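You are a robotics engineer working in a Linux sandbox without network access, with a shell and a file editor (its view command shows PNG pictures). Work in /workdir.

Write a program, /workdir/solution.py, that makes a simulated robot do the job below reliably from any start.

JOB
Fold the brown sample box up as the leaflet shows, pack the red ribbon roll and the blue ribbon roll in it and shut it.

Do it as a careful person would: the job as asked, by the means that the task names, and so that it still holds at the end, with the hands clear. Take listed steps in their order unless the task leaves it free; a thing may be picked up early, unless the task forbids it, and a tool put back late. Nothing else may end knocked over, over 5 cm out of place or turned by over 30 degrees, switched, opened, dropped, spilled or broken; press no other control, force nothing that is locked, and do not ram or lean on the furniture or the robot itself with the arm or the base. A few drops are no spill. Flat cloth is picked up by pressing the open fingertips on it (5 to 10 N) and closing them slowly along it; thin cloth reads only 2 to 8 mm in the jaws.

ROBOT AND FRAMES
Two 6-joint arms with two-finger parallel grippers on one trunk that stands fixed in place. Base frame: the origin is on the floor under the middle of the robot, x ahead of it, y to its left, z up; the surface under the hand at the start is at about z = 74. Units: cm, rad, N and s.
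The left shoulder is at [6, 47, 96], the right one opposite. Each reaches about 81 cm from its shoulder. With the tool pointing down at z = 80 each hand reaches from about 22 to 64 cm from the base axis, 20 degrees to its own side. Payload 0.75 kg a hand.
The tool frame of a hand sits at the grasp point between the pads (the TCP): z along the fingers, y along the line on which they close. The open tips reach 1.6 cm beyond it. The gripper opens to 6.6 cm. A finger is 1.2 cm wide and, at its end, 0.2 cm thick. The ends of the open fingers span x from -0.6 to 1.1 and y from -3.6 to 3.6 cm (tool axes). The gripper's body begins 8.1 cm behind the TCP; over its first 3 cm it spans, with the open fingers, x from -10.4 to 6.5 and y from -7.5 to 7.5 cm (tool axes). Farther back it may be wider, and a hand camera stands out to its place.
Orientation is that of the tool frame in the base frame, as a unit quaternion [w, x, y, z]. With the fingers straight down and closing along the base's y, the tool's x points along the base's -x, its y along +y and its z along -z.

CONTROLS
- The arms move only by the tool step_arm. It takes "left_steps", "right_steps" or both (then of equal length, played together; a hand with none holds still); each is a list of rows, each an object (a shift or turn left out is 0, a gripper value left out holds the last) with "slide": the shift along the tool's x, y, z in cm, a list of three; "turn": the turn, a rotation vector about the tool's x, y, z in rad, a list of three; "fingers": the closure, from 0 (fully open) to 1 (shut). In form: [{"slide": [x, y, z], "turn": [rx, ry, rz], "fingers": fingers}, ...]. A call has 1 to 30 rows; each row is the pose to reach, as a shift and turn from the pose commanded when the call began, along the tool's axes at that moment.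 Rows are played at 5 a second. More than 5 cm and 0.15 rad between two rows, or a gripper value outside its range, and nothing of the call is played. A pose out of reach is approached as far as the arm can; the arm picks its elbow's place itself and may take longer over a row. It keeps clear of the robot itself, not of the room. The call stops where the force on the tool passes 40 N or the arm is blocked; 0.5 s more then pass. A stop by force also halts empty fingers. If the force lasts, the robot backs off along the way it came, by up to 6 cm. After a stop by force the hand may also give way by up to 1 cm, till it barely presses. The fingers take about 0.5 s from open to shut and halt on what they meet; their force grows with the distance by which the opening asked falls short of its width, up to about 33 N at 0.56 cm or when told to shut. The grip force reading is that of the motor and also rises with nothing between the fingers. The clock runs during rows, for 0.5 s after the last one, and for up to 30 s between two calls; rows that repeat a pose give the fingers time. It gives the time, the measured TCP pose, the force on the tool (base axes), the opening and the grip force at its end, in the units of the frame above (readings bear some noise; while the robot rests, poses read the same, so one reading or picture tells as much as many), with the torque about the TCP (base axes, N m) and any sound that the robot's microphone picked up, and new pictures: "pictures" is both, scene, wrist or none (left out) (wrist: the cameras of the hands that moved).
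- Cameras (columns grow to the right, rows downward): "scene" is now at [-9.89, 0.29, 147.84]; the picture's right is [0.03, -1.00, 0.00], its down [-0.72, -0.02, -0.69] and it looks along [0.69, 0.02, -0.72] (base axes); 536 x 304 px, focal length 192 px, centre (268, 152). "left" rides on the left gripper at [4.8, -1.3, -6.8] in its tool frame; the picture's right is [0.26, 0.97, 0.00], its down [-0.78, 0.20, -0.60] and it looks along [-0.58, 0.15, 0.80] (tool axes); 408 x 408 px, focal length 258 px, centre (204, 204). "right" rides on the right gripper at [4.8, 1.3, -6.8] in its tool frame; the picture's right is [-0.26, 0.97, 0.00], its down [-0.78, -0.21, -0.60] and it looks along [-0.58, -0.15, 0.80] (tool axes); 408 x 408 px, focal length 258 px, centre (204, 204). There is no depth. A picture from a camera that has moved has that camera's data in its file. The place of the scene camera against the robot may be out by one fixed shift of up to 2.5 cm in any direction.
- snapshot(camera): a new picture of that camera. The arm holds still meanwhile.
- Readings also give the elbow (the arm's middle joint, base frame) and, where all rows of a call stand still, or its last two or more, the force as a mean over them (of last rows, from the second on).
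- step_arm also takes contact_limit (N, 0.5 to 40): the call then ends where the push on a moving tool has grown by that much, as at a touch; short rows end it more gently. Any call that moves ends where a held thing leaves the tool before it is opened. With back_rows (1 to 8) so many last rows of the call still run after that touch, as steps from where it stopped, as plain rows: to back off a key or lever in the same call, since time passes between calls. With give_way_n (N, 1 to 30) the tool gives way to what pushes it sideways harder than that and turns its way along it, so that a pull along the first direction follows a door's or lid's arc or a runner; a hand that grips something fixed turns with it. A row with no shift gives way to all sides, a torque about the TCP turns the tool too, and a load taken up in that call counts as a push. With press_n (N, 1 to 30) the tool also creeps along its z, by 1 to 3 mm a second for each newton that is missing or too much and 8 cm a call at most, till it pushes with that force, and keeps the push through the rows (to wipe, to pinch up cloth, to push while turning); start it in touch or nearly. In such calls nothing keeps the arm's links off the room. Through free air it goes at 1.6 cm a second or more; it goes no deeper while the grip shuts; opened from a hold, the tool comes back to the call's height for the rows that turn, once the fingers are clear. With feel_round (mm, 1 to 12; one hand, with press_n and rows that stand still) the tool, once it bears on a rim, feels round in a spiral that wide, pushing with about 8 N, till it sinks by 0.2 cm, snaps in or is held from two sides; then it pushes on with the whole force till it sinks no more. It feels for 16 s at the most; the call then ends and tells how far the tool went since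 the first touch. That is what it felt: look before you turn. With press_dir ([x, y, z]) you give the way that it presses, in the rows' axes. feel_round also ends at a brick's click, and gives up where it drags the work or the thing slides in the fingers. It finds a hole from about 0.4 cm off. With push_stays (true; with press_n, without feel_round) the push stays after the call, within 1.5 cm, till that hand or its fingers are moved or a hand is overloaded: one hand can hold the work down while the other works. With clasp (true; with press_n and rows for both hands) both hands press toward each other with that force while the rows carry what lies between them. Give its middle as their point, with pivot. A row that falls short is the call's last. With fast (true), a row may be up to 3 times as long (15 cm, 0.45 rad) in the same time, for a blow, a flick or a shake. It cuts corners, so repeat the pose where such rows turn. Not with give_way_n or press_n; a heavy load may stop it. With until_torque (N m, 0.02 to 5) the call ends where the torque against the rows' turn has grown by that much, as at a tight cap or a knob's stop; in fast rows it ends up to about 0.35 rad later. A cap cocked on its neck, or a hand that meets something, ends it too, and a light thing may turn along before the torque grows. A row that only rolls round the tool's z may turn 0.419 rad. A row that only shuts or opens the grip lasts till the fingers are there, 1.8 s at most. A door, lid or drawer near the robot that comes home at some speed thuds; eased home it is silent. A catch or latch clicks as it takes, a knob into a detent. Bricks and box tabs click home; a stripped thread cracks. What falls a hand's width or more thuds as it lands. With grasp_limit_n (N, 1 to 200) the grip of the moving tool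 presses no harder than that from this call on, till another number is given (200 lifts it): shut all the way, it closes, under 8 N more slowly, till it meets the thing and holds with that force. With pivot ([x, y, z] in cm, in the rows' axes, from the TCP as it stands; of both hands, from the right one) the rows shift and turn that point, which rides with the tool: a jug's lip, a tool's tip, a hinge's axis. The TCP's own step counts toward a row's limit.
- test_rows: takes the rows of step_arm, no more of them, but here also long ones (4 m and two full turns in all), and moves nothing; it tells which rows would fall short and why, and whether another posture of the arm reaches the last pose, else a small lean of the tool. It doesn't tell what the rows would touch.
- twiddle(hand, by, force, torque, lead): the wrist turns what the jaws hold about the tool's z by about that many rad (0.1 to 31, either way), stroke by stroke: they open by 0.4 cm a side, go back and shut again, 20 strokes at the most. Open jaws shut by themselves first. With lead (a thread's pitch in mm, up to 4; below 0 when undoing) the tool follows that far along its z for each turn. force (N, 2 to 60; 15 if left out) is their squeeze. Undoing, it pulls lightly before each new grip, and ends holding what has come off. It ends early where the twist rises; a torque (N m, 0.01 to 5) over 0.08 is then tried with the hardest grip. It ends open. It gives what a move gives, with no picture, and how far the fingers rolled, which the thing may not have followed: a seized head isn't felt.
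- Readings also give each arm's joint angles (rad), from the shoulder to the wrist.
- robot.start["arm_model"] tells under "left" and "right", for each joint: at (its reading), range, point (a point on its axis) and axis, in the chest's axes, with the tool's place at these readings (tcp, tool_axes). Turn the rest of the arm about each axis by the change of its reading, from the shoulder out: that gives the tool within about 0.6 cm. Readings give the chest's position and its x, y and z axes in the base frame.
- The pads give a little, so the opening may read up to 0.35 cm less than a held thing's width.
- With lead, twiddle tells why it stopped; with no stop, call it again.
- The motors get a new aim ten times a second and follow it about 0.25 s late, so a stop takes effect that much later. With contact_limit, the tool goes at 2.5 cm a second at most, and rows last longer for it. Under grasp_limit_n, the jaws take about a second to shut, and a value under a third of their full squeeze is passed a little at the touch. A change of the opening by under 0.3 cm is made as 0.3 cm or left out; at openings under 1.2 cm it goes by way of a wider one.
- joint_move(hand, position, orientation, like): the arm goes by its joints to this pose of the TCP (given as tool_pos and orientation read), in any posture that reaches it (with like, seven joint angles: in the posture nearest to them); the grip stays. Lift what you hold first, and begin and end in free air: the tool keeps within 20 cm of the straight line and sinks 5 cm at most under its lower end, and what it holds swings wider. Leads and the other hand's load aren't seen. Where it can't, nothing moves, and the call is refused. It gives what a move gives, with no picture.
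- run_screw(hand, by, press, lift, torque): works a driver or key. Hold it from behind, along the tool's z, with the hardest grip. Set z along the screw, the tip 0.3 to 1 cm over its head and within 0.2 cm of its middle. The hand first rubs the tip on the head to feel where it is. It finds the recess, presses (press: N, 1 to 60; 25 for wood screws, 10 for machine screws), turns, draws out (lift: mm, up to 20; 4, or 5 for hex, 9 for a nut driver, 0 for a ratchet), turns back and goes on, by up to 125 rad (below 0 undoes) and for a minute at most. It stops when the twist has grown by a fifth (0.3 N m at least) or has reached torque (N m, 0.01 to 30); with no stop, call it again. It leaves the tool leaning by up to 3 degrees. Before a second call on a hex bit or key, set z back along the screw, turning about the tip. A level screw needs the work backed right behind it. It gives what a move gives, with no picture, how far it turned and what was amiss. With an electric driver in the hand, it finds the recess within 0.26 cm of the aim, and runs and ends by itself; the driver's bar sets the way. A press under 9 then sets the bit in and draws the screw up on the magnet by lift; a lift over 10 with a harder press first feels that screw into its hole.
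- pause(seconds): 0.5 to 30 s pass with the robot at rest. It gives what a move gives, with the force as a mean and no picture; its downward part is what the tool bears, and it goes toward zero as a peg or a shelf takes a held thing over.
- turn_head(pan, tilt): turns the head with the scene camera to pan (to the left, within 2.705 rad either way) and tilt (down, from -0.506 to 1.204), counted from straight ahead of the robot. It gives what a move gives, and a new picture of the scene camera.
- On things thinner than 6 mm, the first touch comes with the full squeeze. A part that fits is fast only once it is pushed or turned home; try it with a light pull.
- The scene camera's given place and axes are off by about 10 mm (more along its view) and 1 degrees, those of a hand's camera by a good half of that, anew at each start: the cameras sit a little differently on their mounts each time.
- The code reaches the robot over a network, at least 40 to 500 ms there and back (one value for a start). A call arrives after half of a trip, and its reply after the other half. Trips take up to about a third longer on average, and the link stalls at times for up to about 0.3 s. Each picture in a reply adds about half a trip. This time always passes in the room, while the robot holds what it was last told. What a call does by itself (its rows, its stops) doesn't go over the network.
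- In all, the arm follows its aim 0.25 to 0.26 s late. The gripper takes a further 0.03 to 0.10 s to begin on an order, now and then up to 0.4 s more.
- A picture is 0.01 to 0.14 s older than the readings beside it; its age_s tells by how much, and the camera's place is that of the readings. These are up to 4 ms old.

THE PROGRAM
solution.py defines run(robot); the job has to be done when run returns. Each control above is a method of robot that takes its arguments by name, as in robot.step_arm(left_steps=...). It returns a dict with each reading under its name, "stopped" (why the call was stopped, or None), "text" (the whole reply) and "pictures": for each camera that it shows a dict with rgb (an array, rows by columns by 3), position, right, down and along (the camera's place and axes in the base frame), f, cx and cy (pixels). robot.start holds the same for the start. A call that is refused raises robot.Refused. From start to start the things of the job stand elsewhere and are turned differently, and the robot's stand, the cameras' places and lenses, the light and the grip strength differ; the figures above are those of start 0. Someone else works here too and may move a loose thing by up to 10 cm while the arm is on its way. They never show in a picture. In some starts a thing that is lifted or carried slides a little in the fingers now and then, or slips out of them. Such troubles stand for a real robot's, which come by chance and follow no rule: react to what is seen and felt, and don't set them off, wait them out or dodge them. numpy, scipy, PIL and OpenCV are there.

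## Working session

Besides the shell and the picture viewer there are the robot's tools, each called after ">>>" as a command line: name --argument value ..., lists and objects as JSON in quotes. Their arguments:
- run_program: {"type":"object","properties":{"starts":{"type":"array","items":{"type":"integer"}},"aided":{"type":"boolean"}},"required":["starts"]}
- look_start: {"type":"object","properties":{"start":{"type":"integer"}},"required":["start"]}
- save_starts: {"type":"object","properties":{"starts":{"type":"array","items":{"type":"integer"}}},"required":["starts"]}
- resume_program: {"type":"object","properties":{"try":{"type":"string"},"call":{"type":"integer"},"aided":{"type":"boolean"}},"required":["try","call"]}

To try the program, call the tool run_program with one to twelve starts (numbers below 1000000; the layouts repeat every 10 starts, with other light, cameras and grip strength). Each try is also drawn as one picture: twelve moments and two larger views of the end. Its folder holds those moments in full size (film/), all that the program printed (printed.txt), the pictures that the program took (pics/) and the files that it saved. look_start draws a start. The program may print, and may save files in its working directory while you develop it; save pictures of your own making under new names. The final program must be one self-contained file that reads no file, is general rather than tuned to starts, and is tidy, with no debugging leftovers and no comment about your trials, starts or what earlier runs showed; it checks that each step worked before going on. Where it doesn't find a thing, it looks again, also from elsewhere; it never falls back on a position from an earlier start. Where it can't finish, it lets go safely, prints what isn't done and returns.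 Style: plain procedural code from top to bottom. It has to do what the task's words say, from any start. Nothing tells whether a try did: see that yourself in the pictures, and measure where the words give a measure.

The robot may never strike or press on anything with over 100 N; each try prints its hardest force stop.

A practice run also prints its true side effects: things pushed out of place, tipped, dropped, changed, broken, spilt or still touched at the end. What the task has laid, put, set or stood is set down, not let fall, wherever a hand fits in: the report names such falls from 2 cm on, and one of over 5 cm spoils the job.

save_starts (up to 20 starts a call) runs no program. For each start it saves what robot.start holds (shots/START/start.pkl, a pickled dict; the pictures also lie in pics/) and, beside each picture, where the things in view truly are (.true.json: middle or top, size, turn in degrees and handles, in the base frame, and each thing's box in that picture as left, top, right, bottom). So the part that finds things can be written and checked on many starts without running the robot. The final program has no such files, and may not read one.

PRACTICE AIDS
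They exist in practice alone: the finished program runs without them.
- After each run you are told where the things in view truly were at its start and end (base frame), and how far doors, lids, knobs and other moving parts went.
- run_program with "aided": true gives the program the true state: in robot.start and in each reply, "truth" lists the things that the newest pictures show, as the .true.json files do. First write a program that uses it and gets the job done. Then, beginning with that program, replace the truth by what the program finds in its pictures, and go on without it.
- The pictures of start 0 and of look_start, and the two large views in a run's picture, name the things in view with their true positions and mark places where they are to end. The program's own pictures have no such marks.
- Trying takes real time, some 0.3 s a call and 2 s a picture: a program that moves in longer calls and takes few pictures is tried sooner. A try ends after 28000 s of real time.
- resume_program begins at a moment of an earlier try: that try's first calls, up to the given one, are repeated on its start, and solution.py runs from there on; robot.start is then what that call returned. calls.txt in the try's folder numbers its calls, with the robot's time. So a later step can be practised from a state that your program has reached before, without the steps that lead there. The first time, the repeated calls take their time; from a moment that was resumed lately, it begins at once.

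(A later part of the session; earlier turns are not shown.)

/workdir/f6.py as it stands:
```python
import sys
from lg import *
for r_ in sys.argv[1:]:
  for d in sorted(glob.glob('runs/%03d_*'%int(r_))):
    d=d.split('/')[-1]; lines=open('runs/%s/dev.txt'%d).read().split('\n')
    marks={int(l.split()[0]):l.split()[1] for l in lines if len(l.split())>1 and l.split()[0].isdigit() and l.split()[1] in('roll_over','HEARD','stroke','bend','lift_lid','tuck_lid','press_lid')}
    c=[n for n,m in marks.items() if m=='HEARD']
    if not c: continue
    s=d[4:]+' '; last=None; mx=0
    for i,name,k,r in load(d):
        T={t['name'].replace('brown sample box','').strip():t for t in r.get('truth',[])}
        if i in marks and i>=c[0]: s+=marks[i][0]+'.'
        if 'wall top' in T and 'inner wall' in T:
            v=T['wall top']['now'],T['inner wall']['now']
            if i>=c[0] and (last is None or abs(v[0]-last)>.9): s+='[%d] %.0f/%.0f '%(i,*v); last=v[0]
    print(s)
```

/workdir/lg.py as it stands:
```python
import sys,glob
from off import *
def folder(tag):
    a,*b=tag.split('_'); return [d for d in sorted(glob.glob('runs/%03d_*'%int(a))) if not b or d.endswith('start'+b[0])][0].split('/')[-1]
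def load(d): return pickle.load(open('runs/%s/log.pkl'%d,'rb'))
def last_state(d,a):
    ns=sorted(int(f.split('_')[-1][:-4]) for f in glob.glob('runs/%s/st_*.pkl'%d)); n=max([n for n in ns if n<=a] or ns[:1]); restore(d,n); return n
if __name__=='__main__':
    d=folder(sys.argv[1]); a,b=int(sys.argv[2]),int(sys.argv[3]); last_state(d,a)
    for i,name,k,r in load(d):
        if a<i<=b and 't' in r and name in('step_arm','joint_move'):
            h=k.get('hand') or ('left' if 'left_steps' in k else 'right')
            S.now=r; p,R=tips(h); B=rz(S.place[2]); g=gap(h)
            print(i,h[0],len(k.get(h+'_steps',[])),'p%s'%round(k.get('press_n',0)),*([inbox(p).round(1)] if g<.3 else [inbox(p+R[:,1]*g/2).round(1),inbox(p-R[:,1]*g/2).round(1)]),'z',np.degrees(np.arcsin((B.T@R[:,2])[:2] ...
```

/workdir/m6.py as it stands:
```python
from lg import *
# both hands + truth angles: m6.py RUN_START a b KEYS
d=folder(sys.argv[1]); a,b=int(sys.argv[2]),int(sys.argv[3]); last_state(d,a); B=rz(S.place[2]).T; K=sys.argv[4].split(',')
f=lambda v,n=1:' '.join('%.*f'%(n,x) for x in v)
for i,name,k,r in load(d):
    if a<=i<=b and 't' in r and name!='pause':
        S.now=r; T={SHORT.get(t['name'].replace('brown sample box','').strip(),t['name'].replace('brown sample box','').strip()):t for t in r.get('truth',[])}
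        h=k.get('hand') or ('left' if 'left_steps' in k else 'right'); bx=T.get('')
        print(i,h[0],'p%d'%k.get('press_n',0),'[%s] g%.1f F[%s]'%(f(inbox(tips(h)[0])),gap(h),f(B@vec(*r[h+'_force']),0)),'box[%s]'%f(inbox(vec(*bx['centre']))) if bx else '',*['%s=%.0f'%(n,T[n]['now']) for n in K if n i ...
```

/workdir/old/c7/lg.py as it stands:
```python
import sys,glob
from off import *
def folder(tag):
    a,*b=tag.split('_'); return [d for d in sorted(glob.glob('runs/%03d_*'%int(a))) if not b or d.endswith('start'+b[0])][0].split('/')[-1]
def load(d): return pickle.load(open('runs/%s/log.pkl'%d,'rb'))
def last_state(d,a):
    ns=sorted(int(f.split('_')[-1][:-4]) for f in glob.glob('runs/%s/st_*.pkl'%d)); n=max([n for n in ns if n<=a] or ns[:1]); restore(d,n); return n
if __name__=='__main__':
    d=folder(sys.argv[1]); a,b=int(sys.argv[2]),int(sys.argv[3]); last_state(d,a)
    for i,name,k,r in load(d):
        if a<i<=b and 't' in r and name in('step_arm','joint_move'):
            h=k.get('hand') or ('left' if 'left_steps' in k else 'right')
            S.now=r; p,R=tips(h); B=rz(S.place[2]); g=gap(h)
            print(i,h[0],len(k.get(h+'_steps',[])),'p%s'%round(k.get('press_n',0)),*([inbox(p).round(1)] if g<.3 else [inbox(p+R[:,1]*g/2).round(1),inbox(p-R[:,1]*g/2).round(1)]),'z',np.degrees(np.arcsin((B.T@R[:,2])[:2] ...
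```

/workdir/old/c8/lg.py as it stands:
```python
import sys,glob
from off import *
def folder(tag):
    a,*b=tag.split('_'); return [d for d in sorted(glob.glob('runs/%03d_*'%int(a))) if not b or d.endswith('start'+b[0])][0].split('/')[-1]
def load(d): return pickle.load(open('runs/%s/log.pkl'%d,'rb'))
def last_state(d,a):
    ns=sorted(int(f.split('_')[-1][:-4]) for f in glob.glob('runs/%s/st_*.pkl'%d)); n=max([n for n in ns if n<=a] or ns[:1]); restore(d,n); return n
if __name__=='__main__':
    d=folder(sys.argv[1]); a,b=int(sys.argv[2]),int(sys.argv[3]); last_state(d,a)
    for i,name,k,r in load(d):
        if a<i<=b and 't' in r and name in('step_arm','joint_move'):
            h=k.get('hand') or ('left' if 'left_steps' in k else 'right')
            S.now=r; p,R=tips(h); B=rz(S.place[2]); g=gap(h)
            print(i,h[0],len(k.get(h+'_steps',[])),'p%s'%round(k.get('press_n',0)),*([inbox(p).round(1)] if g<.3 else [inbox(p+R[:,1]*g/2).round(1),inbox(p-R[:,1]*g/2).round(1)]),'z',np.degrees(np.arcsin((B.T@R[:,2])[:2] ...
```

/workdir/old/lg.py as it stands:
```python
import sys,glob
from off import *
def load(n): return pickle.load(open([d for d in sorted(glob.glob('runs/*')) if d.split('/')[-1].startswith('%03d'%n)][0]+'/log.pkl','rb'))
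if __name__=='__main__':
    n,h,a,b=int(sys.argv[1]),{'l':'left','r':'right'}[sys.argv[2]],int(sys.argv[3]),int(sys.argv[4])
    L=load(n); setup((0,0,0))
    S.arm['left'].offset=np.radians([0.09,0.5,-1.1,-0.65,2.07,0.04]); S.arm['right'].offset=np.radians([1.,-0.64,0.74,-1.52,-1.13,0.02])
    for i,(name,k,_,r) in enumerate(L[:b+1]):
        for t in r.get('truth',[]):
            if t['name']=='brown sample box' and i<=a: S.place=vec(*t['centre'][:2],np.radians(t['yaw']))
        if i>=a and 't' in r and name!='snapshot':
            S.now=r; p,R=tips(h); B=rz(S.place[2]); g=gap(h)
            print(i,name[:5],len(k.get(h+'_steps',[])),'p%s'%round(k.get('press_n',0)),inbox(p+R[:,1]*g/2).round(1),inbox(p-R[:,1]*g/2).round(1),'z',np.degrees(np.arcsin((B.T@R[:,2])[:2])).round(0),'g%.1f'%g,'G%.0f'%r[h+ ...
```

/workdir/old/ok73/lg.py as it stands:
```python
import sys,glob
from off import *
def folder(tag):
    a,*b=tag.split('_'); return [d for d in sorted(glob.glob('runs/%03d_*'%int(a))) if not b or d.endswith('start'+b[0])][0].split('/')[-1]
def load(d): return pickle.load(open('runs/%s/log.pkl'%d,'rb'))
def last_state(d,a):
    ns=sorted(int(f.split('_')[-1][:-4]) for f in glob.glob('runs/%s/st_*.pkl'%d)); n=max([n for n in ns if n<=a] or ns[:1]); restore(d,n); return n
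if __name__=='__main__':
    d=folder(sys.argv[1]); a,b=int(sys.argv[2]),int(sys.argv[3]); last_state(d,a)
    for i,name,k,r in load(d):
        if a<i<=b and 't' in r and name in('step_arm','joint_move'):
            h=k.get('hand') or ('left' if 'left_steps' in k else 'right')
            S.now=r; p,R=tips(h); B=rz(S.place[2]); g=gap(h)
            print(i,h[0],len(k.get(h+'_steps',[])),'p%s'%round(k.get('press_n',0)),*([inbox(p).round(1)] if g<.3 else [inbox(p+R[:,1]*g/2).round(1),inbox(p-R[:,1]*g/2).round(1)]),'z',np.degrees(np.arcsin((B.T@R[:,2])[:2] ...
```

```bash
cd /workdir && python f6.py 83 && grep -n "lift_lid" -A3 runs/083_start137/dev.txt
```

```text
start106 H.[717] 80/100 [719] 87/94 [720] 91/89 [721] 94/87 [724] 92/87 s.s.s.s.b.s.s.s.b.s.s.s.l.[1083] 92/88 [1092] 89/90 [1093] 80/99 t.p.
start130 H.[752] 80/100 [754] 87/93 [755] 92/88 [756] 94/87 [759] 92/87 s.s.s.s.s.b.s.s.s.s.s.b.s.[1098] 92/88 s.s.s.l.[1213] 87/92 [1214] 84/96 t.p.
start131 H.[712] 80/101 [714] 86/94 [715] 91/89 [716] 94/87 [719] 92/87 s.s.s.s.b.s.s.s.b.s.s.s.l.[1053] 92/88 [1062] 88/91 [1063] 82/98 t.p.
start132 H.[713] 80/100 [715] 85/96 [716] 91/89 [717] 93/88 s.[743] 92/87 s.s.s.b.s.s.s.s.b.s.s.s.s.[1077] 91/88 l.[1105] 88/91 [1106] 80/99 [1107] 78/101 t.p.
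start133 H.[690] 80/100 [691] 83/97 [692] 90/90 [693] 93/87 [697] 92/87 s.s.s.b.s.s.s.s.b.s.s.s.s.l.[1043] 91/88 [1069] 90/90 [1070] 83/96 t.p.
start134 H.[621] 80/100 [623] 86/94 [624] 91/89 [625] 94/87 [628] 92/87 s.s.s.s.b.s.s.s.s.b.s.s.s.[953] 92/88 l.[993] 88/91 [994] 80/99 [995] 79/100 t.p.
start135 H.[611] 80/101 [612] 82/98 [613] 90/90 [615] 91/89 [617] 90/89 s.s.s.s.b.s.s.s.s.b.s.s.s.s.l.[1023] 88/92 [1024] 81/98 t.p.
start136 H.[691] 80/101 [693] 86/95 [694] 91/89 [695] 92/88 s.s.[741] 92/88 s.s.b.s.s.s.s.b.s.s.s.s.l.[1107] 89/90 [1108] 80/99 t.p.
start137 H.[761] 80/100 [763] 85/95 [764] 91/89 [765] 94/87 [768] 92/87 s.s.s.s.b.s.s.s.s.b.s.s.s.s.[1111] 92/88 l.[1161] 89/90 [1162] 81/98 [1163] 76/103 t.p.
start138 H.[701] 80/101 [703] 86/94 [704] 89/91 [705] 88/91 s.s.s.s.b.s.s.s.b.s.s.s.l.[1073] 87/92 [1074] 82/97 t.p.
start139 H.[642] 80/101 [644] 86/95 [645] 92/89 [646] 94/87 [649] 92/87 s.s.s.s.b.s.s.s.s.b.s.s.[952] 92/88 s.l.[1018] 87/92 [1019] 80/99 t.p.
start149 H.[667] 80/101 [668] 86/95 [669] 91/89 [670] 94/87 [673] 92/87 s.s.s.s.s.b.s.s.s.s.b.s.s.[1001] 92/88 s.s.l.[1089] 90/89 [1090] 82/98 t.p.
117:1130 lift_lid
118-1130 carry [40.    0.    3.31]
119-1143 look t1684 (39.9 0.1 190) e(-0.0 -0.3 -1) cpu1
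120-1154 look t1699 (40.6 -1.0 190) e(-0.0 -0.6 0) FL=78/77 cpu0
```

```bash
cd /workdir && cat front.py && cat box.py
```

```text
# ---------------------------------------------------------------- work with one hand holding the floor down

FRONT = 'front wall', 'wall top', 'inner wall'
ENDS = {1: 'back', -1: 'front'}


def finger_points(sides):
    """The edges of the fingers on these sides (+1, -1) of the tool's y, from the middle of the pad's end."""
    return np.array([(x, y * (.21 + .43 * d), -d) for d in np.arange(0, 6.1, .5)
                     for x in (-.49 - .36 * d, .49 + .22 * d) for y in (0, *sides)])


def girth(R, normal, along, extent, sides=(1, -1)):
    """How far the fingers stand out from their tip towards a panel that reaches so far along them."""
    points = finger_points(sides) @ R.T
    return (points[points @ along <= extent] @ normal).max()


def spot(name, angles, x, y, z=CARD / 2):
    """A point of a panel, given on the flat blank, and the panel's axes, with these creases changed."""
    R, p = panel_frames(S.place, {**S.angles, **dict(angles)})[name]
    return p + R @ vec(x, y, z), R


def plan_hold(h, end):
    """Shut fingers on the floor, leaning away from the end of the box that is worked on."""
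    point, obstacles, choices = at(0, -4.5 * end, CARD), work_balls(), []
    for side in range(-60, 61, 20):
        for lean, R in leanings(h, point, (20, 32), range(0, 360, 30), side):
            margin = comfort(h, [(point, R)], 0, obstacles)
            if margin > 0:
                balls = arm_balls(h, solve(h, point, R), 0)
                into = ((balls[:, :3] - at(0, 0)) @ way(0, end) + balls[:, 3]).max()
                choices.append(option(min(margin, 1), max(into + 3, 0) / 8 + lean / 400, h=h, pose=(point, R), balls=balls))
    return best_of(choices)


def plan_end(end):
    """The hold that leaves the other hand most room for all that is to be done at that end."""
    choices = []
    for h in HANDS:
        hold = plan_hold(h, end)
        hold.score, jobs = hold.margin, [(plan_ear, side, end) for side in SIDES if S.angles[ear_name(side, end)] < 60]
        if end < 0:
            jobs += [(plan_break,), (plan_front,)] if curl() < CURLED else [(plan_front,)]
        for planner, *arguments in jobs:
            if hold.margin > -1:
                depend(hold, planner(hold, *arguments))
        choices.append(hold)
    return best_of(choices)


def held(planner, *arguments):
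    """Have one hand hold the floor down as this planner has it, unless it does so already."""
    if S.hold is None or S.hold.kind != (planner, arguments):
        if S.hold:
            let_up()
            look()
        hold = arrange(planner, *arguments)
        approach(hold.h, *hold.pose, 0)
        bear_down(hold.h, PIN)
        nudge(hold.h, press=PIN, hold=2, push_stays=True)
        hold.kind, S.hold, S.busy = (planner, arguments), hold, {hold.h}
        look()
        if S.hold is None:
            raise Upset
    return S.hold


def let_up():
    if S.hold:
        h, S.hold = S.hold.h, None
        home = unit((S.arm[h].shoulder - tips(h)[0]) * (1, 1, 0))
        slide(h, -.05 * (PIN - 6) * home, 6, 3, hold=1)
        lift(h, 9)
        S.busy = set()


def push_along(plan, back):
    """Come down at the first pose, go through the others, ease off to one of them and rise."""
    h = feasible(plan).h
    approach(h, *plan.poses[0], plan.gaps[0], stop=0)
    for k in range(1, len(plan.poses)):
        if strive(h, *plan.poses[k], plan.gaps[k], 3 if k == len(plan.poses) - 1 else 1, 2) > 1.8:
            break
    for k in range(k - 1, back - 1 if k > back else -1, -1):
        follow(h, [plan.poses[k]], .8, gaps=plan.gaps[k])
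    follow(h, [(plan.poses[k][0] + 9 * UP, plan.poses[k][1])], 1.5)


# ---------------------------------------------------------------- the ears

def ear_name(side, end):
    return '%s %s ear' % (SIDES[side], ENDS[end])


def plan_ear(hold, side, end):
    """One pad pushes the ear round, low down: pushed high up, the side would tip in and ground it."""
    name = ear_name(side, end)
    h, obstacles, choices = OTHER[hold.h], work_balls(), []
    angles = np.linspace(S.angles[name], 156 if end > 0 else 168, 9)
    spots = [spot(name, {name: angle}, 8.9 * side, 12.2 * end) for angle in angles]
    for lean in (15, 25, 35):
        for first, last in ((14, -22), (14, -8), (6, -22), (6, -8), (0, -15)):
            for flip in (1, -1):
                poses, gaps, high = [], [], 0
                for k, (point, panel) in enumerate(spots):
                    tilt = np.interp(angles[k], (30, 130), (first, last))
                    R = about(way(-end, 0), lean) @ about(way(0, side), tilt) @ frame(-UP, way(side * flip, 0))
                    normal, along = panel[:, 2], side * panel[:, 0]
                    off = girth(R, normal, along, 3.5, [flip])
                    high = max(high, (off - girth(R, normal, along, .8, [flip])) * (1 if angles[k] < 60 else .4))
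                    opening = np.interp(angles[k], (75, 115), (3, 0))
                    finger = point - normal * (off + CARD / 2 + 1.2 * (k == 0))
                    finger[2] = max(finger[2], TABLE + 1.1)
                    poses.append((finger - flip * R[:, 1] * opening / 2, R))
                    gaps.append(opening)
                choices.append(option(comfort(h, poses[::2], 2, obstacles, hold.balls), high + lean / 400,
                                      h=h, poses=poses, gaps=gaps, back=np.abs(angles - 72).argmin()))
    return best_of(choices)


def fold_ear(side, end):
    plan = plan_ear(held(plan_end, end), side, end)
    S.expected = {ear_name(side, end): 82}
    push_along(plan, plan.back)


# ---------------------------------------------------------------- the front wall

CURLED, HANGING = 80, 150       # the inner wall points into the box; it hangs down inside the front wall
# Front wall, wall top and inner wall as they go over, with the hand's lean and opening.
ROLL_OVER = [(80, 0, 52, -45, 6), (90, 5, 60, -42, 6.5), (90, 15, 80, -36, 6.5), (90, 35, 90, -28, 5.6),
             (90, 55, 95, -18, 4), (90, 70, 98, -8, 2.2), (90, 85, 95, 0, 1.2)]


def curl():
    """How far the inner wall is turned against the front wall: the pictures tell this better than either crease."""
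    return S.angles['wall top'] + S.angles['inner wall']


def plan_break(hold):
    """Take the inner wall by its faces and lift the front wall by it. On the way back the inner wall is creased:
    left straight, it would shove the ears inward and land on them."""
    h, obstacles, choices = OTHER[hold.h], work_balls(FRONT), []
    first = S.angles['front wall']
    states = [(first, 0, max(40 - first, S.angles['inner wall'])), (max(first, 20), 0, 36), (max(first, 42), 0, 22),
              (65, 0, 10), (86, 0, -4), (56, 0, 32), (30, 8, 74)]
    spots = [spot('inner wall', zip(FRONT, state), 0, -16.3) for state in states]
    for tilt in range(-20, 31, 10):
        for flip in (1, -1):
            poses = [(point, about(way(0, 1), tilt) @ frame(R[:, 1], flip * R[:, 2])) for point, R in spots]
            tip, R = poses[-1]
            leave = [(tip - 3.3 * R[:, 2], R), (tip - 3.3 * R[:, 2] + 5 * UP, poses[-3][1])]
            margin = min(comfort(h, poses, 3, obstacles, hold.balls), comfort(h, leave, 3, obstacles) + 1)
            choices.append(option(margin, (tilt / 60) ** 2, h=h, poses=poses, leave=leave))
    return best_of(choices)


def raise_front():
    plan = feasible(plan_break(held(plan_end, -1)))
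    h, (tip, R) = plan.h, plan.poses[0]
    arrive(h, tip - 8 * R[:, 2] + 2 * UP, R)
    S.expected = {'front wall': 36, 'inner wall': 33}
    follow(h, [(tip - 4 * R[:, 2], R), (tip, R)], 1.2, gaps=4.5)
    nudge(h, gaps=0, hold=4, grasp_limit_n=200)
    for pose in plan.poses[1:-2]:
        strive(h, *pose, 0, 2, 2.5)
    follow(h, plan.poses[-2:], 1, hold=3)
    nudge(h, gaps=5, hold=2)
    follow(h, plan.leave, 1.5)


def plan_seat(h, other):
    """Shut fingers laid across the top of the front wall from inside the box."""
    obstacles, choices = work_balls(FRONT), []
    for x in (-4, -2.5, 2.5, 4):
        for swing_by in (-30, -15, 0, 15, 30):
            for lean in (62, 67):
                for turn in (0, 180):
                    R = about(UP, swing_by) @ about(way(-1, 0), lean) @ frame(-UP, about(UP, turn) @ way(0, 1))
                    under = finger_points((1, -1)) @ R.T
                    under = under[np.abs(under @ way(0, 1) - 1.5) < .5]
                    tip = at(x, -7.6, 5.6) - 1.5 * way(0, 1) - under[:, 2].min() * UP
                    margin = comfort(h, [(tip, R), (tip + 4 * UP, R)], 0, obstacles, other)
                    choices.append(option(margin, abs(swing_by) / 100 + abs(lean - 67) / 30, h=h, pose=(tip, R)))
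    return best_of(choices)


def front_path():
    """The way of the fingertip that pushes the inner wall up, over and down, with the hand's lean and opening.
    A curled wall would only fold further, so then the other finger keeps close and raises the front wall."""
    if curl() > HANGING:
        return [(at(0, -7.8 + opening / 2, 2), 0, opening) for opening in (4.5, 1.2)]
    now = vec(S.angles['front wall'], max(curl() - 70, 0), min(curl(), 70), -45, 0)
    path = np.array(ROLL_OVER, float)
    path[:, 1:3] = np.maximum(path[:, 1:3], now[1:3])
    path = np.vstack([now, now, (now + path[0]) / 2, path])
    if curl() > CURLED:
        path[:, 4] = 6, 4.6, 4.2, *(.5 + .6 * path[3:, 4])
    return [(spot('inner wall', zip(FRONT, state), 0, -16.4 if k < 3 else -16.9, -2.5 if k == 0 else -.2)[0], *state[3:])
            for k, state in enumerate(path)]


def plan_front(hold):
    h, path, obstacles, choices = OTHER[hold.h], front_path(), work_balls(FRONT), []
    inward, axis = way(0, 1), way(-1, 0)
    for flip in (1, -1):
        rolls, seats = [], []
        for tilt in range(-20, 31, 10):
            R = about(inward, tilt) @ frame(-UP, flip * inward)
            poses = [astride(point, R, -inward, axis, *hand) for point, *hand in path]
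            rolls.append(option(comfort(h, poses, 2, obstacles, hold.balls), (tilt / 90) ** 2,
                                h=h, poses=poses, gaps=[opening for _, _, opening in path]))
        for x, tilt in ((3, 28), (3, 18), (-3, -12), (-3, -22)):
            pose = at(x, -7.75, 2.3), about(inward, tilt) @ frame(-UP, flip * inward)
            clasp = option(comfort(h, [pose], 1.5, obstacles, hold.balls))
            if clasp.margin > 0:
                seats.append(plan_seat(hold.h, arm_balls(h, solve(h, *pose), 1.5)))
                seats[-1].clasp = pose
                depend(seats[-1], clasp)
        plan = best_of(rolls)
        plan.seat = depend(plan, best_of(seats))
        choices.append(plan)
    return best_of(choices)


def press_ridge(h, tip, R):
    strive(h, tip + .9 * UP, R, 0, 2, 1.5)
    for force in (5, 12, 19, 26, 26):
        slide(h, (tip - tips(h)[0]) * (1.3, 1.3, 0) + .25 * way(0, 1) * (force > 5), force, 3, hold=2 + 3 * (force == 5))


def ease_off(h):
    slide(h, -.5 * way(0, 1), 5, 3, hold=2)
    lift(h, 1.2)


def roll_over():
    """Roll the inner wall over. Its top is creased with the jaws loose, then the tabs are pressed into their slots."""
    plan = feasible(plan_front(held(plan_end, -1)))
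    jaws, h, (tip, R), clasp = plan.h, plan.seat.h, plan.seat.pose, plan.seat.clasp
    approach(jaws, *plan.poses[0], plan.gaps[0], stop=0)
    S.expected, S.clicks = dict(zip(FRONT, (90, 88, 92))), 0
    for pose, opening in zip(plan.poses[1:], plan.gaps[1:]):
        short = strive(jaws, *pose, opening, 2, 2, grasp_limit_n=200)
        if short > (1.2 if opening > 5 else 1.9) or gap(jaws) > opening + 1.3:      # it has jammed
            raise Upset
    follow(jaws, [clasp], 1, 4, 1.7)
    if strive(jaws, *clasp, 1.7, 3, 2) > 1.5:
        raise Upset
    let_up()
    goto(h, tip + 6 * UP, R)
    S.busy = {h}
    press_ridge(h, tip, R)
    for _ in range(4):
        ease_off(h)
        nudge(jaws, gaps=0, hold=4, grasp_limit_n=200)
        if not .5 < gap(jaws) < 1.6:        # the folded wall isn't between them
            raise Upset
        nudge(jaws, gaps=0, hold=3, grasp_limit_n=5)
        ridge = tip + way(0, 1) * ((tips(jaws)[0] - at(0, -7.8)) @ way(0, 1))
        press_ridge(h, ridge, R)
        nudge(jaws, gaps=3, hold=2)
        slide(h, (ridge - tips(h)[0]) * (1.3, 1.3, 0) + .25 * way(0, 1), 26, 3, hold=6)
        if S.clicks >= 2:
            break
    follow(jaws, [(clasp[0] - 9 * clasp[1][:, 2], clasp[1])], 1.5)
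    ease_off(h)
    follow(h, [(ridge + 7 * UP, R)])
    S.busy = set()


# ---------------------------------------------------------------- the box

def mirrored(half):
    return half + [(-x, y) for x, y in half[::-1]]


def make_panels():
    """The blank: x across, y towards the lid. Each panel has a parent, a point on its crease,
    the way it sticks out from there, and an outline."""
    panels = {
        'floor': (None, (0, 0), (0, 0), mirrored([(7.6, -8.15), (7.6, 8.15)])),
        'front wall': ('floor', (0, -8.15), (0, -1), mirrored([(7.7, -13.1), (7.7, -8.15)])),
        'wall top': ('front wall', (0, -13.1), (0, -1), mirrored([(7.45, -13.75), (7.45, -13.1)])),
        'inner wall': ('wall top', (0, -13.75), (0, -1), mirrored([(7.1, -18.5), (7.39, -13.75)])),
        'back wall': ('floor', (0, 8.15), (0, 1), mirrored([(7.7, 8.15), (7.7, 13.05)])),
        'lid': ('back wall', (0, 13.05), (0, 1), mirrored([(7.3, 13.05), (7.3, 28.3)])),
        'lid flap': ('lid', (0, 28.3), (0, 1), mirrored([(6.82, 28.3), (5.55, 32.69)]))}
    for name, s in (('right', 1), ('left', -1)):
        side = name + ' side'
        for key, parent, crease, out, outline in (
                (side, 'floor', (7.6, 0), (1, 0), [(7.6, -7.85), (12.6, -7.85), (12.6, 7.85), (7.6, 7.85)]),
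                (name + ' front ear', side, (10.15, -7.85), (0, -1),
                 [(7.9, -13.83), (11.41, -13.83), (12.4, -11.83), (12.4, -7.85), (7.9, -7.85)]),
                (name + ' back ear', side, (10.15, 7.85), (0, 1),
                 [(7.9, 7.85), (12.4, 7.85), (12.4, 11.58), (11.41, 13.58), (7.9, 13.58)]),
                (name + ' lid wing', 'lid', (7.3, 22.3), (1, 0),
                 [(7.3, 13.6), (8.2, 14.1), (9, 14.68), (10, 15.9), (11.32, 18.31), (11.32, 26.3), (7.3, 27.9)])):
            panels[key] = (parent, (s * crease[0], crease[1]), (s * out[0], out[1]),
                           [(s * x, y) for x, y in outline][::s])
    for name, (parent, crease, out, outline) in panels.items():
        crease, out = vec(*crease, CARD / 2), vec(*out, 0)
        outline = np.array([(x, y, CARD / 2) for x, y in outline])
        panels[name] = SimpleNamespace(parent=parent, crease=crease, out=out, axis=np.cross(out, UP),
                                       outline=outline, width=((outline - crease) @ out).max())
    return panels


CARD = .3
ROLL_WIDTH, ROLL_HEIGHT = 5.6, 1.9
COLOURS = 'red', 'blue'
SIDES = {1: 'right', -1: 'left'}
PANELS = make_panels()


def panel_frames(place, angles):
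    """Turn and shift that take each panel from the flat blank to where it is."""
    frames = {'floor': (rz(place[2]), vec(place[0], place[1], TABLE))}
    for name, panel in PANELS.items():
        if panel.parent:
            R, p = frames[panel.parent]
            fold = about(panel.axis, angles[name])
            frames[name] = R @ fold, p + R @ (panel.crease - fold @ panel.crease)
    return frames


def at(x, y, z=0.):
    """A point given in the box's own axes."""
    return rz(S.place[2]) @ vec(x, y, z) + vec(S.place[0], S.place[1], TABLE)


def way(x, y, z=0.):
    return rz(S.place[2]) @ vec(x, y, z)


def in_box(point):
    """A place on the table in the box's own axes."""
    return (rz(S.place[2]).T @ vec(*(point[:2] - S.place[:2]), 0))[:2]


def crease_of(name):
    """Middle of a panel's crease, its outward way when unfolded, and its axis."""
    panel = PANELS[name]
    R, p = panel_frames(S.place, S.angles)[panel.parent]
    return p + R @ panel.crease, R @ panel.out, R @ panel.axis


def work_balls(without=()):
    """Raised card edges and loose rolls, as balls."""
    points = []
    for name, (R, p) in panel_frames(S.place, S.angles).items():
        if name not in without:
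            corners = PANELS[name].outline @ R.T + p
            for a, b in zip(corners, np.roll(corners, 1, 0)):
                points += list(np.linspace(a, b, int(np.linalg.norm(b - a) / 2) + 2))
    balls = [(*p, .2) for p in points if p[2] > TABLE + .8]
    return np.array(balls + [(*p, TABLE, 3.2) for p in S.rolls.values()] + [(0, 0, 0, 0)])


def comfort(h, poses, opening, obstacles, other=None):
    """The least margin (cm, or tenths of a rad) along these poses."""
    least, last = 9., None
    for pose in poses:
        q = solve(h, *pose)
        least = min(least, 10 * ease(h, q))
        if least < 0:
            return least
        if last is not None and np.abs(q - last).max() > 1.6:
            return -1.
        last = q
        balls = arm_balls(h, q, opening)
        least = min(least, room_gap(balls), ball_gap(balls[balls[:, 3] > 1.85], obstacles))
        if other is not None:
            least = min(least, ball_gap(balls, other) - .4)
    return least
```

```bash
cd /workdir && sed -n 117,128p runs/083_start137/dev.txt; python m6.py 83_137 1144 1185 FW,WT,IW,BW,LID,FL
```

```text
1130 lift_lid
1130 carry [40.    0.    3.31]
1143 look t1684 (39.9 0.1 190) e(-0.0 -0.3 -1) cpu1
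1154 look t1699 (40.6 -1.0 190) e(-0.0 -0.6 0) FL=78/77 cpu0
1172 look t1731 (40.8 -1.4 190) e(-0.1 -0.4 -0) LBE=79/81 RBE=82/81 WT=90/76 IW=90/103 BW=25/26 LID=20/20 FL=46/48 cpu1
1181 look t1740 (40.2 -0.3 190) e(-0.1 -0.2 0) WT=90/76 IW=90/103 cpu1
1181 move_roll red
1205 look t1773 (40.2 -0.2 190) e(-0.1 -0.1 0) WT=90/76 IW=90/103 cpu1
1205 move_roll blue
1229 look t1805 (40.2 -0.2 190) e(-0.1 -0.1 0) WT=90/76 IW=90/103 cpu1
1229 tuck_lid
1269 look t1873 (40.2 0.7 191) e(-0.0 -0.3 -0) LBE=81/90 RBE=81/90 WT=90/76 IW=90/103 BW=89/90 LID=88/90 FL=125/90 cpu3
1144 l p0 [0.3 1.5 9.1] g6.6 F[3 -7 2] box[-0.1 -0.3 0.2] FW=89 WT=92 IW=88 BW=-0 LID=0 FL=77  
1146 l p0 [0.2 1.7 9.2] g0.0 F[4 -5 1] box[-0.1 -0.3 0.2] FW=89 WT=92 IW=88 BW=-0 LID=0 FL=77  
1147 l p0 [0.2 1.7 1.4] g0.0 F[4 -5 4] box[-0.1 -0.3 0.2] FW=89 WT=92 IW=88 BW=-0 LID=0 FL=77  
1148 l p6 [0.0 2.1 0.9] g0.0 F[5 -6 9] box[-0.2 -0.1 0.1] FW=89 WT=92 IW=88 BW=0 LID=-0 FL=77  
1149 l p14 [-0.1 2.4 0.8] g0.0 F[2 -3 13] box[-0.5 0.3 0.1] FW=89 WT=92 IW=88 BW=0 LID=-0 FL=77  
1150 l p23 [-0.2 2.6 0.8] g0.0 F[3 -5 22] box[-0.5 0.5 0.1] FW=89 WT=92 IW=88 BW=0 LID=-0 FL=77  
1151 l p23 [-0.2 2.6 0.8] g0.0 F[5 -9 25] box[-0.6 0.6 0.1] FW=89 WT=92 IW=88 BW=0 LID=-0 FL=77  
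1155 r p0 [1.9 31.7 10.4] g6.6 F[6 1 0] box[-0.6 0.6 0.1] FW=89 WT=92 IW=88 BW=0 LID=-0 FL=77  
1156 r p0 [-0.5 29.8 2.0] g4.4 F[6 1 2] box[-0.6 0.6 0.1] FW=89 WT=92 IW=88 BW=0 LID=-0 FL=77  
1157 r p0 [-0.6 29.8 2.0] g0.2 F[4 1 4] box[-0.6 0.6 0.1] FW=89 WT=92 IW=88 BW=0 LID=-0 FL=78  
1158 r p0 [-0.5 29.3 6.2] g0.2 F[1 1 -4] box[-0.7 0.6 0.1] FW=89 WT=92 IW=88 BW=8 LID=6 FL=70  
1159 r p0 [-0.5 27.8 9.9] g0.2 F[-3 -2 -7] box[-0.7 0.7 0.1] FW=89 WT=92 IW=88 BW=12 LID=15 FL=61  
1160 r p0 [-0.4 25.5 13.4] g0.2 F[-3 -2 -8] box[-0.7 0.7 0.1] FW=89 WT=92 IW=88 BW=13 LID=28 FL=51  
1161 r p0 [-0.4 22.6 16.0] g0.2 F[6 3 -7] box[-0.7 0.8 0.1] FW=89 WT=89 IW=90 BW=16 LID=40 FL=41  
1162 r p0 [-0.0 19.4 18.2] g0.2 F[7 4 -12] box[-0.5 1.0 0.2] FW=90 WT=81 IW=98 BW=22 LID=47 FL=33  
1163 r p0 [-0.2 15.9 20.8] g0.2 F[7 6 -8] box[-0.6 1.1 0.1] FW=90 WT=76 IW=103 BW=55 LID=20 FL=32  
1164 r p0 [-0.5 12.1 21.8] g0.2 F[11 10 -10] box[-0.6 1.2 0.1] FW=90 WT=76 IW=103 BW=67 LID=19 FL=26  
1165 r p0 [-0.6 8.2 21.9] g0.2 F[14 16 -13] box[-0.7 1.2 0.1] FW=90 WT=76 IW=103 BW=79 LID=17 FL=21  
1166 r p0 [-0.4 23.1 16.4] g0.2 F[-7 -3 0] box[-0.7 1.2 0.1] FW=90 WT=76 IW=103 BW=26 LID=28 FL=47  
1167 r p0 [-0.5 23.0 16.3] g6.6 F[-4 -3 -2] box[-0.7 1.2 0.1] FW=90 WT=76 IW=103 BW=26 LID=20 FL=48  
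1168 r p0 [1.5 21.9 23.1] g6.6 F[-0 1 -6] box[-0.7 1.2 0.1] FW=90 WT=76 IW=103 BW=26 LID=20 FL=48  
1169 r p0 [13.4 34.2 25.1] g6.6 F[-6 1 -1] box[-0.8 1.2 0.1] FW=90 WT=76 IW=103 BW=26 LID=20 FL=48  
1173 l p6 [-0.4 3.3 0.8] g0.0 F[3 -1 13] box[-0.8 1.2 0.1] FW=90 WT=76 IW=103 BW=26 LID=20 FL=48  
1174 l p0 [0.2 1.8 6.2] g0.0 F[-3 6 -5] box[-0.4 0.2 0.1] FW=90 WT=76 IW=103 BW=25 LID=18 FL=48  
1175 l p0 [0.3 1.7 6.1] g0.0 F[-1 -1 -4] box[-0.4 0.2 0.1] FW=90 WT=76 IW=103 BW=25 LID=18 FL=48  
1176 l p0 [1.3 -31.6 23.1] g0.0 F[-4 1 -2] box[-0.4 0.2 0.1] FW=90 WT=76 IW=103 BW=25 LID=18 FL=48  
1177 l p0 [1.5 -31.6 23.1] g6.6 F[-3 1 -2] box[-0.4 0.2 0.1] FW=90 WT=76 IW=103 BW=25 LID=18 FL=48  
1182 l p0 [-5.9 -31.6 9.4] g6.6 F[4 -4 2] box[-0.4 0.2 0.1] FW=90 WT=76 IW=103 BW=25 LID=18 FL=48  
1184 l p0 [-6.0 -31.5 9.4] g6.6 F[4 -4 1] box[-0.4 0.2 0.1] FW=90 WT=76 IW=103 BW=25 LID=18 FL=48  
```

```bash
cd /workdir && cat motion.py && cat pack.py
```

```text
# ---------------------------------------------------------------- moving

def call(name, **arguments):
    reply = getattr(S.robot, name)(**arguments)
    if 't' in reply:
        S.now = reply
    S.clicks += str(reply.get('heard')).count('click')
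    return reply


def joints(h):
    return np.delete(S.now[h + '_joint angles'], 2)


def tips(h):
    """Where the fingertips are, and how the hand is turned."""
    p, R = chain(h, joints(h) + S.arm[h].offset)[:2]
    return p + R @ TIP, R


def gap(h):
    return S.now[h + '_finger_gap']


def take_stock(h):
    """Start afresh from the measured pose."""
    arm = S.arm[h]
    arm.q, arm.lag, arm.pose = joints(h), np.zeros(6), tips(h)
    arm.sent, arm.lead = chain(h, arm.q)[:2], np.zeros(3)


def command(h, tip, R):
    """The pose to ask for so that the soft arm gets its fingertips there."""
    arm = S.arm[h]
    q = solve(h, tip, R)
    if q is None:
        raise Upset
    q = q - arm.offset
    arm.lag = np.clip(arm.lag + (q - arm.q) / .002, -1, 1)
    arm.q, arm.pose = q, (tip, R)
    return chain(h, q - SAG * weight_torque(h, q) + DRAG * arm.lag)[:2]


def goto(h, tip, R):
    """A move by the joints through free air."""
    arm = S.arm[h]
    first, sent = joints(h), command(h, tip, R)
    arm.lead = np.zeros(3)
    try:
        reply = call('joint_move', hand=h, position=sent[0].tolist(), like=np.insert(arm.q, 2, 0).tolist(),
                     orientation=np.roll(Rotation.from_matrix(sent[1]).as_quat(), 1).tolist())
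    except S.robot.Refused:
        steps = np.linspace(first, arm.q, int(np.abs(arm.q - first).max() / .1) + 2)[1:-1]
        play(h, between(arm.sent, [chain(h, q)[:2] for q in steps] + [sent], 4, 8), None, 1)
        return
    arm.sent = sent
    if reply['stopped']:
        take_stock(h)
        raise Upset


def between(start, way, step, degrees):
    poses, (p0, R0) = [], start
    for p, R in way:
        turn = rotvec(R0.T @ R)
        n = int(max(np.linalg.norm(p - p0) / step, np.degrees(np.linalg.norm(turn)) / degrees) + .999) or 1
        poses += [(p0 + (p - p0) * k / n, R0 @ rot(turn * k / n)) for k in range(1, n + 1)]
        p0, R0 = p, R
    return poses


def play(h, poses, gaps, hold, press=0, **options):
    """Send commanded poses as rows."""
    arm = S.arm[h]
    gaps = np.broadcast_to(arm.gap if gaps is None else gaps, len(poses))
    rows = list(zip(poses, gaps))
    rows += rows[-1:] * hold
    while rows:
        (p0, R0), part = arm.sent, rows[:30]
        steps = [{'slide': (R0.T @ (p - p0)).tolist(), 'turn': rotvec(R0.T @ R).tolist(),
                  'fingers': float(np.clip(1 - g / FULL_GAP, 0, 1))} for (p, R), g in part]
        if press:
            options.update(press_n=float(press), press_dir=(tips(h)[1].T @ -UP).tolist())
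        stopped = call('step_arm', **{h + '_steps': steps}, **options)['stopped'] or ''
        row = re.search(r'row (\d+)', stopped)
        done = min(max(int(row[1]), 1), len(part)) if row else len(part)
        arm.sent, arm.gap = part[done - 1]
        rows = rows[done:]
        if stopped and 'left the tool' not in stopped:
            take_stock(h)
            raise Upset
        if stopped and not press:       # the robot has given up its aim for the measured pose
            aim, arm.sent = arm.sent, chain(h, joints(h))[:2]
            rows = [(pose, arm.gap) for pose in between(arm.sent, [aim], 1, 5)] + rows


def follow(h, way, step=3., degrees=6., gaps=None, hold=0, **options):
    """Take the fingertips through these poses."""
    poses = [command(h, *pose) for pose in between(S.arm[h].pose, way, step, degrees)]
    play(h, poses, gaps, hold, **options)


def nudge(h, way=None, press=0, gaps=None, hold=0, **options):
    """Rows counted from the last aim, for work in touch; with press the force sets the height."""
    arm = S.arm[h]
    (tip0, R0), (p0, sent) = arm.pose, arm.sent
    way = way or [arm.pose]
    poses = [(p0 + sent @ R0.T @ (tip - tip0 - (R - R0) @ TIP), sent @ R0.T @ R) for tip, R in way]
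    arm.pose = way[-1]
    play(h, poses, gaps, hold, press, **options)


def swung(pose, point, axis, degrees):
    turn = about(axis, degrees)
    return point + turn @ (pose[0] - point), turn @ pose[1]


def swing(h, point, axis, degrees, step):
    n = int(abs(degrees) / step + .999) or 1
    return [swung(S.arm[h].pose, point, axis, degrees * k / n) for k in range(1, n + 1)]


def lift(h, rise, gaps=None):
    tip, R = S.arm[h].pose
    nudge(h, between((tip, R), [(tip + rise * UP, R)], 1.5, 6), gaps=gaps)
    goto(h, *tips(h))


def drifting(poses, shift):
    return [(p + shift * (k + 1) / len(poses), R) for k, (p, R) in enumerate(poses)]


def slide(h, shift, press, rows=4, **options):
    nudge(h, drifting([S.arm[h].pose] * rows, shift), press, **options)


def bear_down(h, force):
    """Touch down and press. The arm is drawn in meanwhile, or its give would shove the work away."""
    home = unit((S.arm[h].shoulder - tips(h)[0]) * (1, 1, 0))
    nudge(h, press=6, hold=7)
    steps = int((force - 6) / 9 + .999)
    for k in range(1, steps + 1):
        slide(h, home * .05 * (force - 6) / steps, 6 + (force - 6) * k / steps, 3, hold=1)


def strive(h, tip, R, opening=0., tries=1, most=4., **options):
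    """Move against a resistance: the aim is led on by as much as the soft arm stays behind.
    Returns how far short the fingertips end."""
    arm = S.arm[h]
    for _ in range(tries):
        part = between(arm.pose, [(tip + arm.lead, R)], .6, 4)
        gaps = np.linspace(arm.gap, opening, len(part) + 1)[1:]
        play(h, [command(h, *pose) for pose in part], gaps, 0, **options)
        short = tip - tips(h)[0]
        arm.lead = arm.lead + short - np.clip(short, -.25, .25)
        arm.lead *= most / max(most, np.linalg.norm(arm.lead))
        if np.linalg.norm(short) < .5:
            break
    return np.linalg.norm(short)


def withdraw():
    """Let go and draw both hands back from the work, last the one that holds it down."""
    hands, S.busy, S.hold = sorted(HANDS, key=S.busy.__contains__), set(), None
    for h in hands:
        for _ in range(2):
            take_stock(h)
            tip, R = tips(h)
            if tip[2] > TABLE + 21:
                break
            try:
                if h == S.laden:
                    nudge(h, press=4, hold=29)
                    S.laden, tip = None, tips(h)[0]
                    take_stock(h)
                nudge(h, gaps=min(gap(h) + 1.5, FULL_GAP), hold=2)
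                back = tip - 4 * R[:, 2] + UP
                follow(h, [(back, R), (back + 6 * UP, R)], 1.2)
                break
            except Upset:
                pass


# ---------------------------------------------------------------- the rolls

BERTHS = (-3.3, -1), (3.3, -1)


def packed(colour):
    return colour in S.rolls and (np.abs(in_box(S.rolls[colour])) < 6).all()


def vantage(tip, R):
    """A place over that grip from which the hand's camera shows the whole roll."""
    return tip + 9 * UP + R[:, 0] * max(-9 * R[2, 0] - 1.3, 0)


def grip_margin(h, colour, poses, obstacles):
    """The margin of the open hand in these poses, of which the first stands round that roll."""
    margin = comfort(h, poses, FULL_GAP, obstacles)
    if margin <= 0:
        return margin
    balls = arm_balls(h, solve(h, *poses[0]), FULL_GAP)
    others = [(*p, TABLE + 1, 2.9) for c, p in S.rolls.items() if c != colour] + [(0, 0, 0, 0)]
    return min(margin, ball_gap(balls, np.vstack([others, obstacles[obstacles[:, 3] < 1]])) + .6)


def plan_grip(h, colour, point, lean, obstacles, picking=False):
    """The best way for the open fingers to stand round that roll there, at this lean."""
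    choices = []
    for heading in range(0, 360, 15):
        across = about(UP, heading) @ way(0, 1)
        R = about(across, lean) @ frame(-UP, across)
        tip = point + .49 * abs(np.sin(np.radians(lean))) * UP + .4 * R[:, 2] / -R[2, 2] * (1, 1, 0) * (abs(lean) < 40)
        margin = grip_margin(h, colour, [(tip, R), (tip + 8 * UP, R)] + [(vantage(tip, R), R)] * picking, obstacles)
        choices.append(option(margin, abs(lean) / 40, h=h, lean=lean, pose=(tip, R)))
    return best_of(choices)


def plan_picks(colour):
    roll, obstacles = vec(*S.rolls[colour], TABLE + .55), work_balls()
    return [plan_grip(h, colour, roll, lean, obstacles, True)
            for h in HANDS for lean in (0, -12, 12, -24, 24, -35, 35, -43, 43, -50, 50)]


def plan_move(colour, picks, targets):
    """One hand that reaches both the roll and a target at the same lean."""
    obstacles, choices = work_balls(), []
    for pick in picks:
        for target in targets if pick.margin > 0 else ():
            put = plan_grip(pick.h, colour, target + .7 * UP, pick.lean, obstacles)
            choices.append(option(min(pick.margin, put.margin), abs(pick.lean) / 40, h=pick.h, pick=pick.pose, put=put.pose))
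    return best_of(choices)


def move_roll(colour, plan):
    h, (tip, R) = plan.h, plan.pick
    arrive(h, tip + 9 * UP, R)
    follow(h, [(vantage(tip, R), R)], 1.5, gaps=FULL_GAP, hold=2)
    found = find_roll(picture(h), colour)
    if not found:
        raise Upset
    shift, S.rolls[colour] = vec(*(found[0] - S.rolls[colour]), 0), found[0]
    tip, far = tip + shift, np.linalg.norm(shift)
    if far > 4 or far > 2 and grip_margin(h, colour, [(tip, R), (tip + 8 * UP, R)], work_balls()) < 0:
        raise Upset
    follow(h, [(tip + 2.5 * UP, R)], 1.5)
    strive(h, tip + 2.5 * UP, R, FULL_GAP, 2, 1)
    strive(h, tip, R, FULL_GAP, 1, 1)
    nudge(h, gaps=0, hold=4, grasp_limit_n=25)
    if gap(h) < ROLL_WIDTH - .9:
        raise Upset
    S.laden = h
    first, last = (tip + 7.5 * UP, R), (plan.put[0] + 7 * UP, plan.put[1])
    postures = np.linspace(solve(h, *first), solve(h, *last), 7)
    path = [(point, chain(h, q)[1]) for point, q in zip(np.linspace(first[0], last[0], 7), postures)]
    for pose in path + [(plan.put[0] + 1.5 * UP, plan.put[1])]:
        follow(h, [pose], 1.5)
        if gap(h) < ROLL_WIDTH - 1.2:
            S.laden = None
            raise Upset
    strive(h, *plan.put, 0, 2, 1)
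    nudge(h, gaps=FULL_GAP, hold=2)
    S.laden = None
    follow(h, [(plan.put[0] + 9 * UP, plan.put[1])], 1.5)


def distance_to_work(centre, goal):
    return min(np.linalg.norm(footprint(place)[:, :2] - centre, axis=1).min() for place in places_between(S.place, goal))


def remoteness(centre):
    return min(np.linalg.norm(centre - S.arm[h].shoulder[:2]) for h in HANDS)


def set_aside(colour, goal, within=80):
    """Move a roll to a handy spot that the box doesn't pass on its way to the goal. False if there is none."""
    picks, spots = plan_picks(colour), [vec(x, y) for x in range(26, 64, 2) for y in range(-40, 41, 2)]
    for centre in sorted(spots, key=lambda p: np.linalg.norm(p - S.rolls[colour]) + 2 * max(remoteness(p) - 58, 0)):
        if (mapped(S.footing, centre) > 5 and mapped(S.elbow_room[..., 0], centre) > 7 and remoteness(centre) < within
                and all(np.linalg.norm(centre - S.rolls[other]) > 8.5 for other in S.rolls if other != colour)
                and distance_to_work(centre, goal) > 8.5):
            plan = plan_move(colour, picks, [vec(*centre, TABLE)])
            if plan.margin > .1:
                move_roll(colour, plan)
                return True
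    return False


def plan_pack(colour):
    taken = [in_box(S.rolls[other]) for other in COLOURS if packed(other)]
    berths = [at(*berth, CARD) for berth in BERTHS if all(np.linalg.norm(berth - place) > 4 for place in taken)]
    return plan_move(colour, plan_picks(colour), berths)


def pack(colour):
    """Straight into the box if that can be done; else the roll is first fetched nearer, or the box is moved."""
    seek_roll(colour)
    plan = plan_pack(colour)
    if plan.margin > .3:
        move_roll(colour, plan)
    elif not set_aside(colour, S.place, remoteness(S.rolls[colour]) - 4):
        move_roll(colour, arrange(plan_pack, colour))
```

```bash
cd /workdir && python m6.py 83_137 1158 1167 FW,WT,IW,BW,LID,LS,RS,LFE,RFE,LBE,RBE; python - <<'E'
from lg import *
for i,name,k,r in load('083_start137'):
    if 1158<=i<=1167 or i in (1269,):
        for t in r.get('truth',[]):
            if t['name']=='brown sample box' or i==1269: print(i,{a:b for a,b in t.items() if a not in('box',)})
E
```

```text
1158 r p0 [0.0 28.1 6.2] g0.2 F[1 1 -4] box[-0.2 -0.5 0.1] FW=89 WT=92 IW=88 BW=8 LID=6 LS=89 RS=89 LBE=74 RBE=78  
1159 r p0 [0.0 26.7 9.9] g0.2 F[-3 -2 -7] box[-0.2 -0.4 0.1] FW=89 WT=92 IW=88 BW=12 LID=15 LS=89 RS=89 LBE=74 RBE=78  
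1160 r p0 [0.1 24.4 13.4] g0.2 F[-3 -2 -8] box[-0.2 -0.4 0.1] FW=89 WT=92 IW=88 BW=13 LID=28 LS=89 RS=89 LBE=75 RBE=78  
1161 r p0 [0.1 21.5 16.0] g0.2 F[6 3 -7] box[-0.2 -0.3 0.1] FW=89 WT=89 IW=90 BW=16 LID=40 LS=89 RS=89 LBE=76 RBE=78  
1162 r p0 [0.5 18.2 18.2] g0.2 F[7 4 -12] box[-0.0 -0.2 0.2] FW=90 WT=81 IW=98 BW=22 LID=47 LS=88 RS=88 LBE=78 RBE=79  
1163 r p0 [0.3 14.7 20.8] g0.2 F[7 6 -8] box[-0.1 -0.0 0.1] FW=90 WT=76 IW=103 BW=55 LID=20 LS=88 RS=88 LBE=86 RBE=86  
1164 r p0 [0.0 10.9 21.8] g0.2 F[11 10 -10] box[-0.1 0.1 0.1] FW=90 WT=76 IW=103 BW=67 LID=19 LS=88 RS=88 LBE=88 RBE=88  
1165 r p0 [-0.1 7.0 21.9] g0.2 F[14 16 -13] box[-0.2 0.1 0.1] FW=90 WT=76 IW=103 BW=79 LID=17 LS=88 RS=88 LBE=89 RBE=89  
1166 r p0 [0.1 22.0 16.4] g0.2 F[-7 -3 0] box[-0.2 0.1 0.1] FW=90 WT=76 IW=103 BW=26 LID=28 LS=88 RS=88 LBE=81 RBE=81  
1167 r p0 [-0.0 21.9 16.3] g6.6 F[-4 -3 -2] box[-0.2 0.1 0.1] FW=90 WT=76 IW=103 BW=26 LID=20 LS=88 RS=88 LBE=81 RBE=81  
1158 {'name': 'brown sample box', 'centre': [40.7, -0.4, 74.1], 'size': [15.3, 16.3, 0.3], 'yaw': -170.0, 'tilt': 0, 'foot_top_z': [74.0, 74.3]}
1159 {'name': 'brown sample box', 'centre': [40.7, -0.5, 74.1], 'size': [15.3, 16.3, 0.3], 'yaw': -170.0, 'tilt': 0, 'foot_top_z': [74.0, 74.3]}
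1160 {'name': 'brown sample box', 'centre': [40.7, -0.5, 74.1], 'size': [15.3, 16.3, 0.3], 'yaw': -170.0, 'tilt': 0, 'foot_top_z': [74.0, 74.3]}
1161 {'name': 'brown sample box', 'centre': [40.7, -0.6, 74.1], 'size': [15.3, 16.3, 0.3], 'yaw': -170.0, 'tilt': 0, 'foot_top_z': [74.0, 74.3]}
1162 {'name': 'brown sample box', 'centre': [40.6, -0.8, 74.2], 'size': [15.3, 16.3, 0.3], 'yaw': -171.0, 'tilt': 0, 'foot_top_z': [74.0, 74.4]}
1163 {'name': 'brown sample box', 'centre': [40.7, -0.9, 74.1], 'size': [15.3, 16.3, 0.3], 'yaw': -171.0, 'tilt': 0, 'foot_top_z': [74.0, 74.3]}
1164 {'name': 'brown sample box', 'centre': [40.7, -1.0, 74.1], 'size': [15.3, 16.3, 0.3], 'yaw': -171.0, 'tilt': 0, 'foot_top_z': [74.0, 74.3]}
1165 {'name': 'brown sample box', 'centre': [40.8, -1.0, 74.1], 'size': [15.3, 16.3, 0.3], 'yaw': -171.0, 'tilt': 0, 'foot_top_z': [74.0, 74.3]}
1166 {'name': 'brown sample box', 'centre': [40.8, -1.0, 74.1], 'size': [15.3, 16.3, 0.3], 'yaw': -170.0, 'tilt': 0, 'foot_top_z': [74.0, 74.3]}
1167 {'name': 'brown sample box', 'centre': [40.8, -1.0, 74.1], 'size': [15.3, 16.3, 0.3], 'yaw': -170.0, 'tilt': 0, 'foot_top_z': [74.0, 74.3]}
1269 {'name': 'brown sample box wall top', 'centre': [38.7, 8.7, 79.1], 'moves': 'turns', 'axis': [0.98, 0.19, 0.0], 'pivot': [38.6, 9.0, 79.1], 'now': 76.2, 'shut_open': [90.0, 0.0]}
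1269 {'name': 'brown sample box front wall', 'centre': [38.6, 9.0, 76.6], 'moves': 'turns', 'axis': [0.98, 0.19, 0.0], 'pivot': [38.6, 9.0, 74.1], 'now': 89.6, 'shut_open': [90.0, 0.0]}
1269 {'name': 'brown sample box inner wall', 'centre': [38.8, 8.3, 76.8], 'handles': [[38.8, 8.3, 75.2]], 'moves': 'turns', 'axis': [0.98, 0.19, 0.0], 'pivot': [38.8, 8.4, 79.2], 'now': 102.7, 'shut_open': [90.0, 0.0]}
1269 {'name': 'brown sample box lid', 'centre': [40.3, 0.5, 79.0], 'moves': 'turns', 'axis': [-0.98, -0.19, 0.0], 'pivot': [41.7, -7.0, 79.0], 'now': 90.0, 'shut_open': [90.0, 0.0]}
1269 {'name': 'brown sample box right lid wing', 'centre': [33.3, -0.5, 77.1], 'handles': [[33.2, 0.6, 75.7]], 'moves': 'turns', 'axis': [0.19, -0.98, 0.01], 'pivot': [33.2, -0.9, 79.0], 'now': 93.8, 'shut_open': [90.0, 0.0]}
1269 {'name': 'brown sample box back wall', 'centre': [41.7, -7.0, 76.6], 'moves': 'turns', 'axis': [-0.98, -0.19, 0.0], 'pivot': [41.7, -7.1, 74.1], 'now': 90.3, 'shut_open': [90.0, 0.0]}
1269 {'name': 'brown sample box right side', 'centre': [32.6, -0.5, 76.6], 'moves': 'turns', 'axis': [-0.19, 0.98, 0.0], 'pivot': [32.7, -0.5, 74.1], 'now': 89.1, 'shut_open': [90.0, 0.0]}
1269 {'name': 'brown sample box left side', 'centre': [47.7, 2.4, 76.6], 'moves': 'turns', 'axis': [0.19, -0.98, 0.0], 'pivot': [47.7, 2.4, 74.1], 'now': 89.1, 'shut_open': [90.0, 0.0]}
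```

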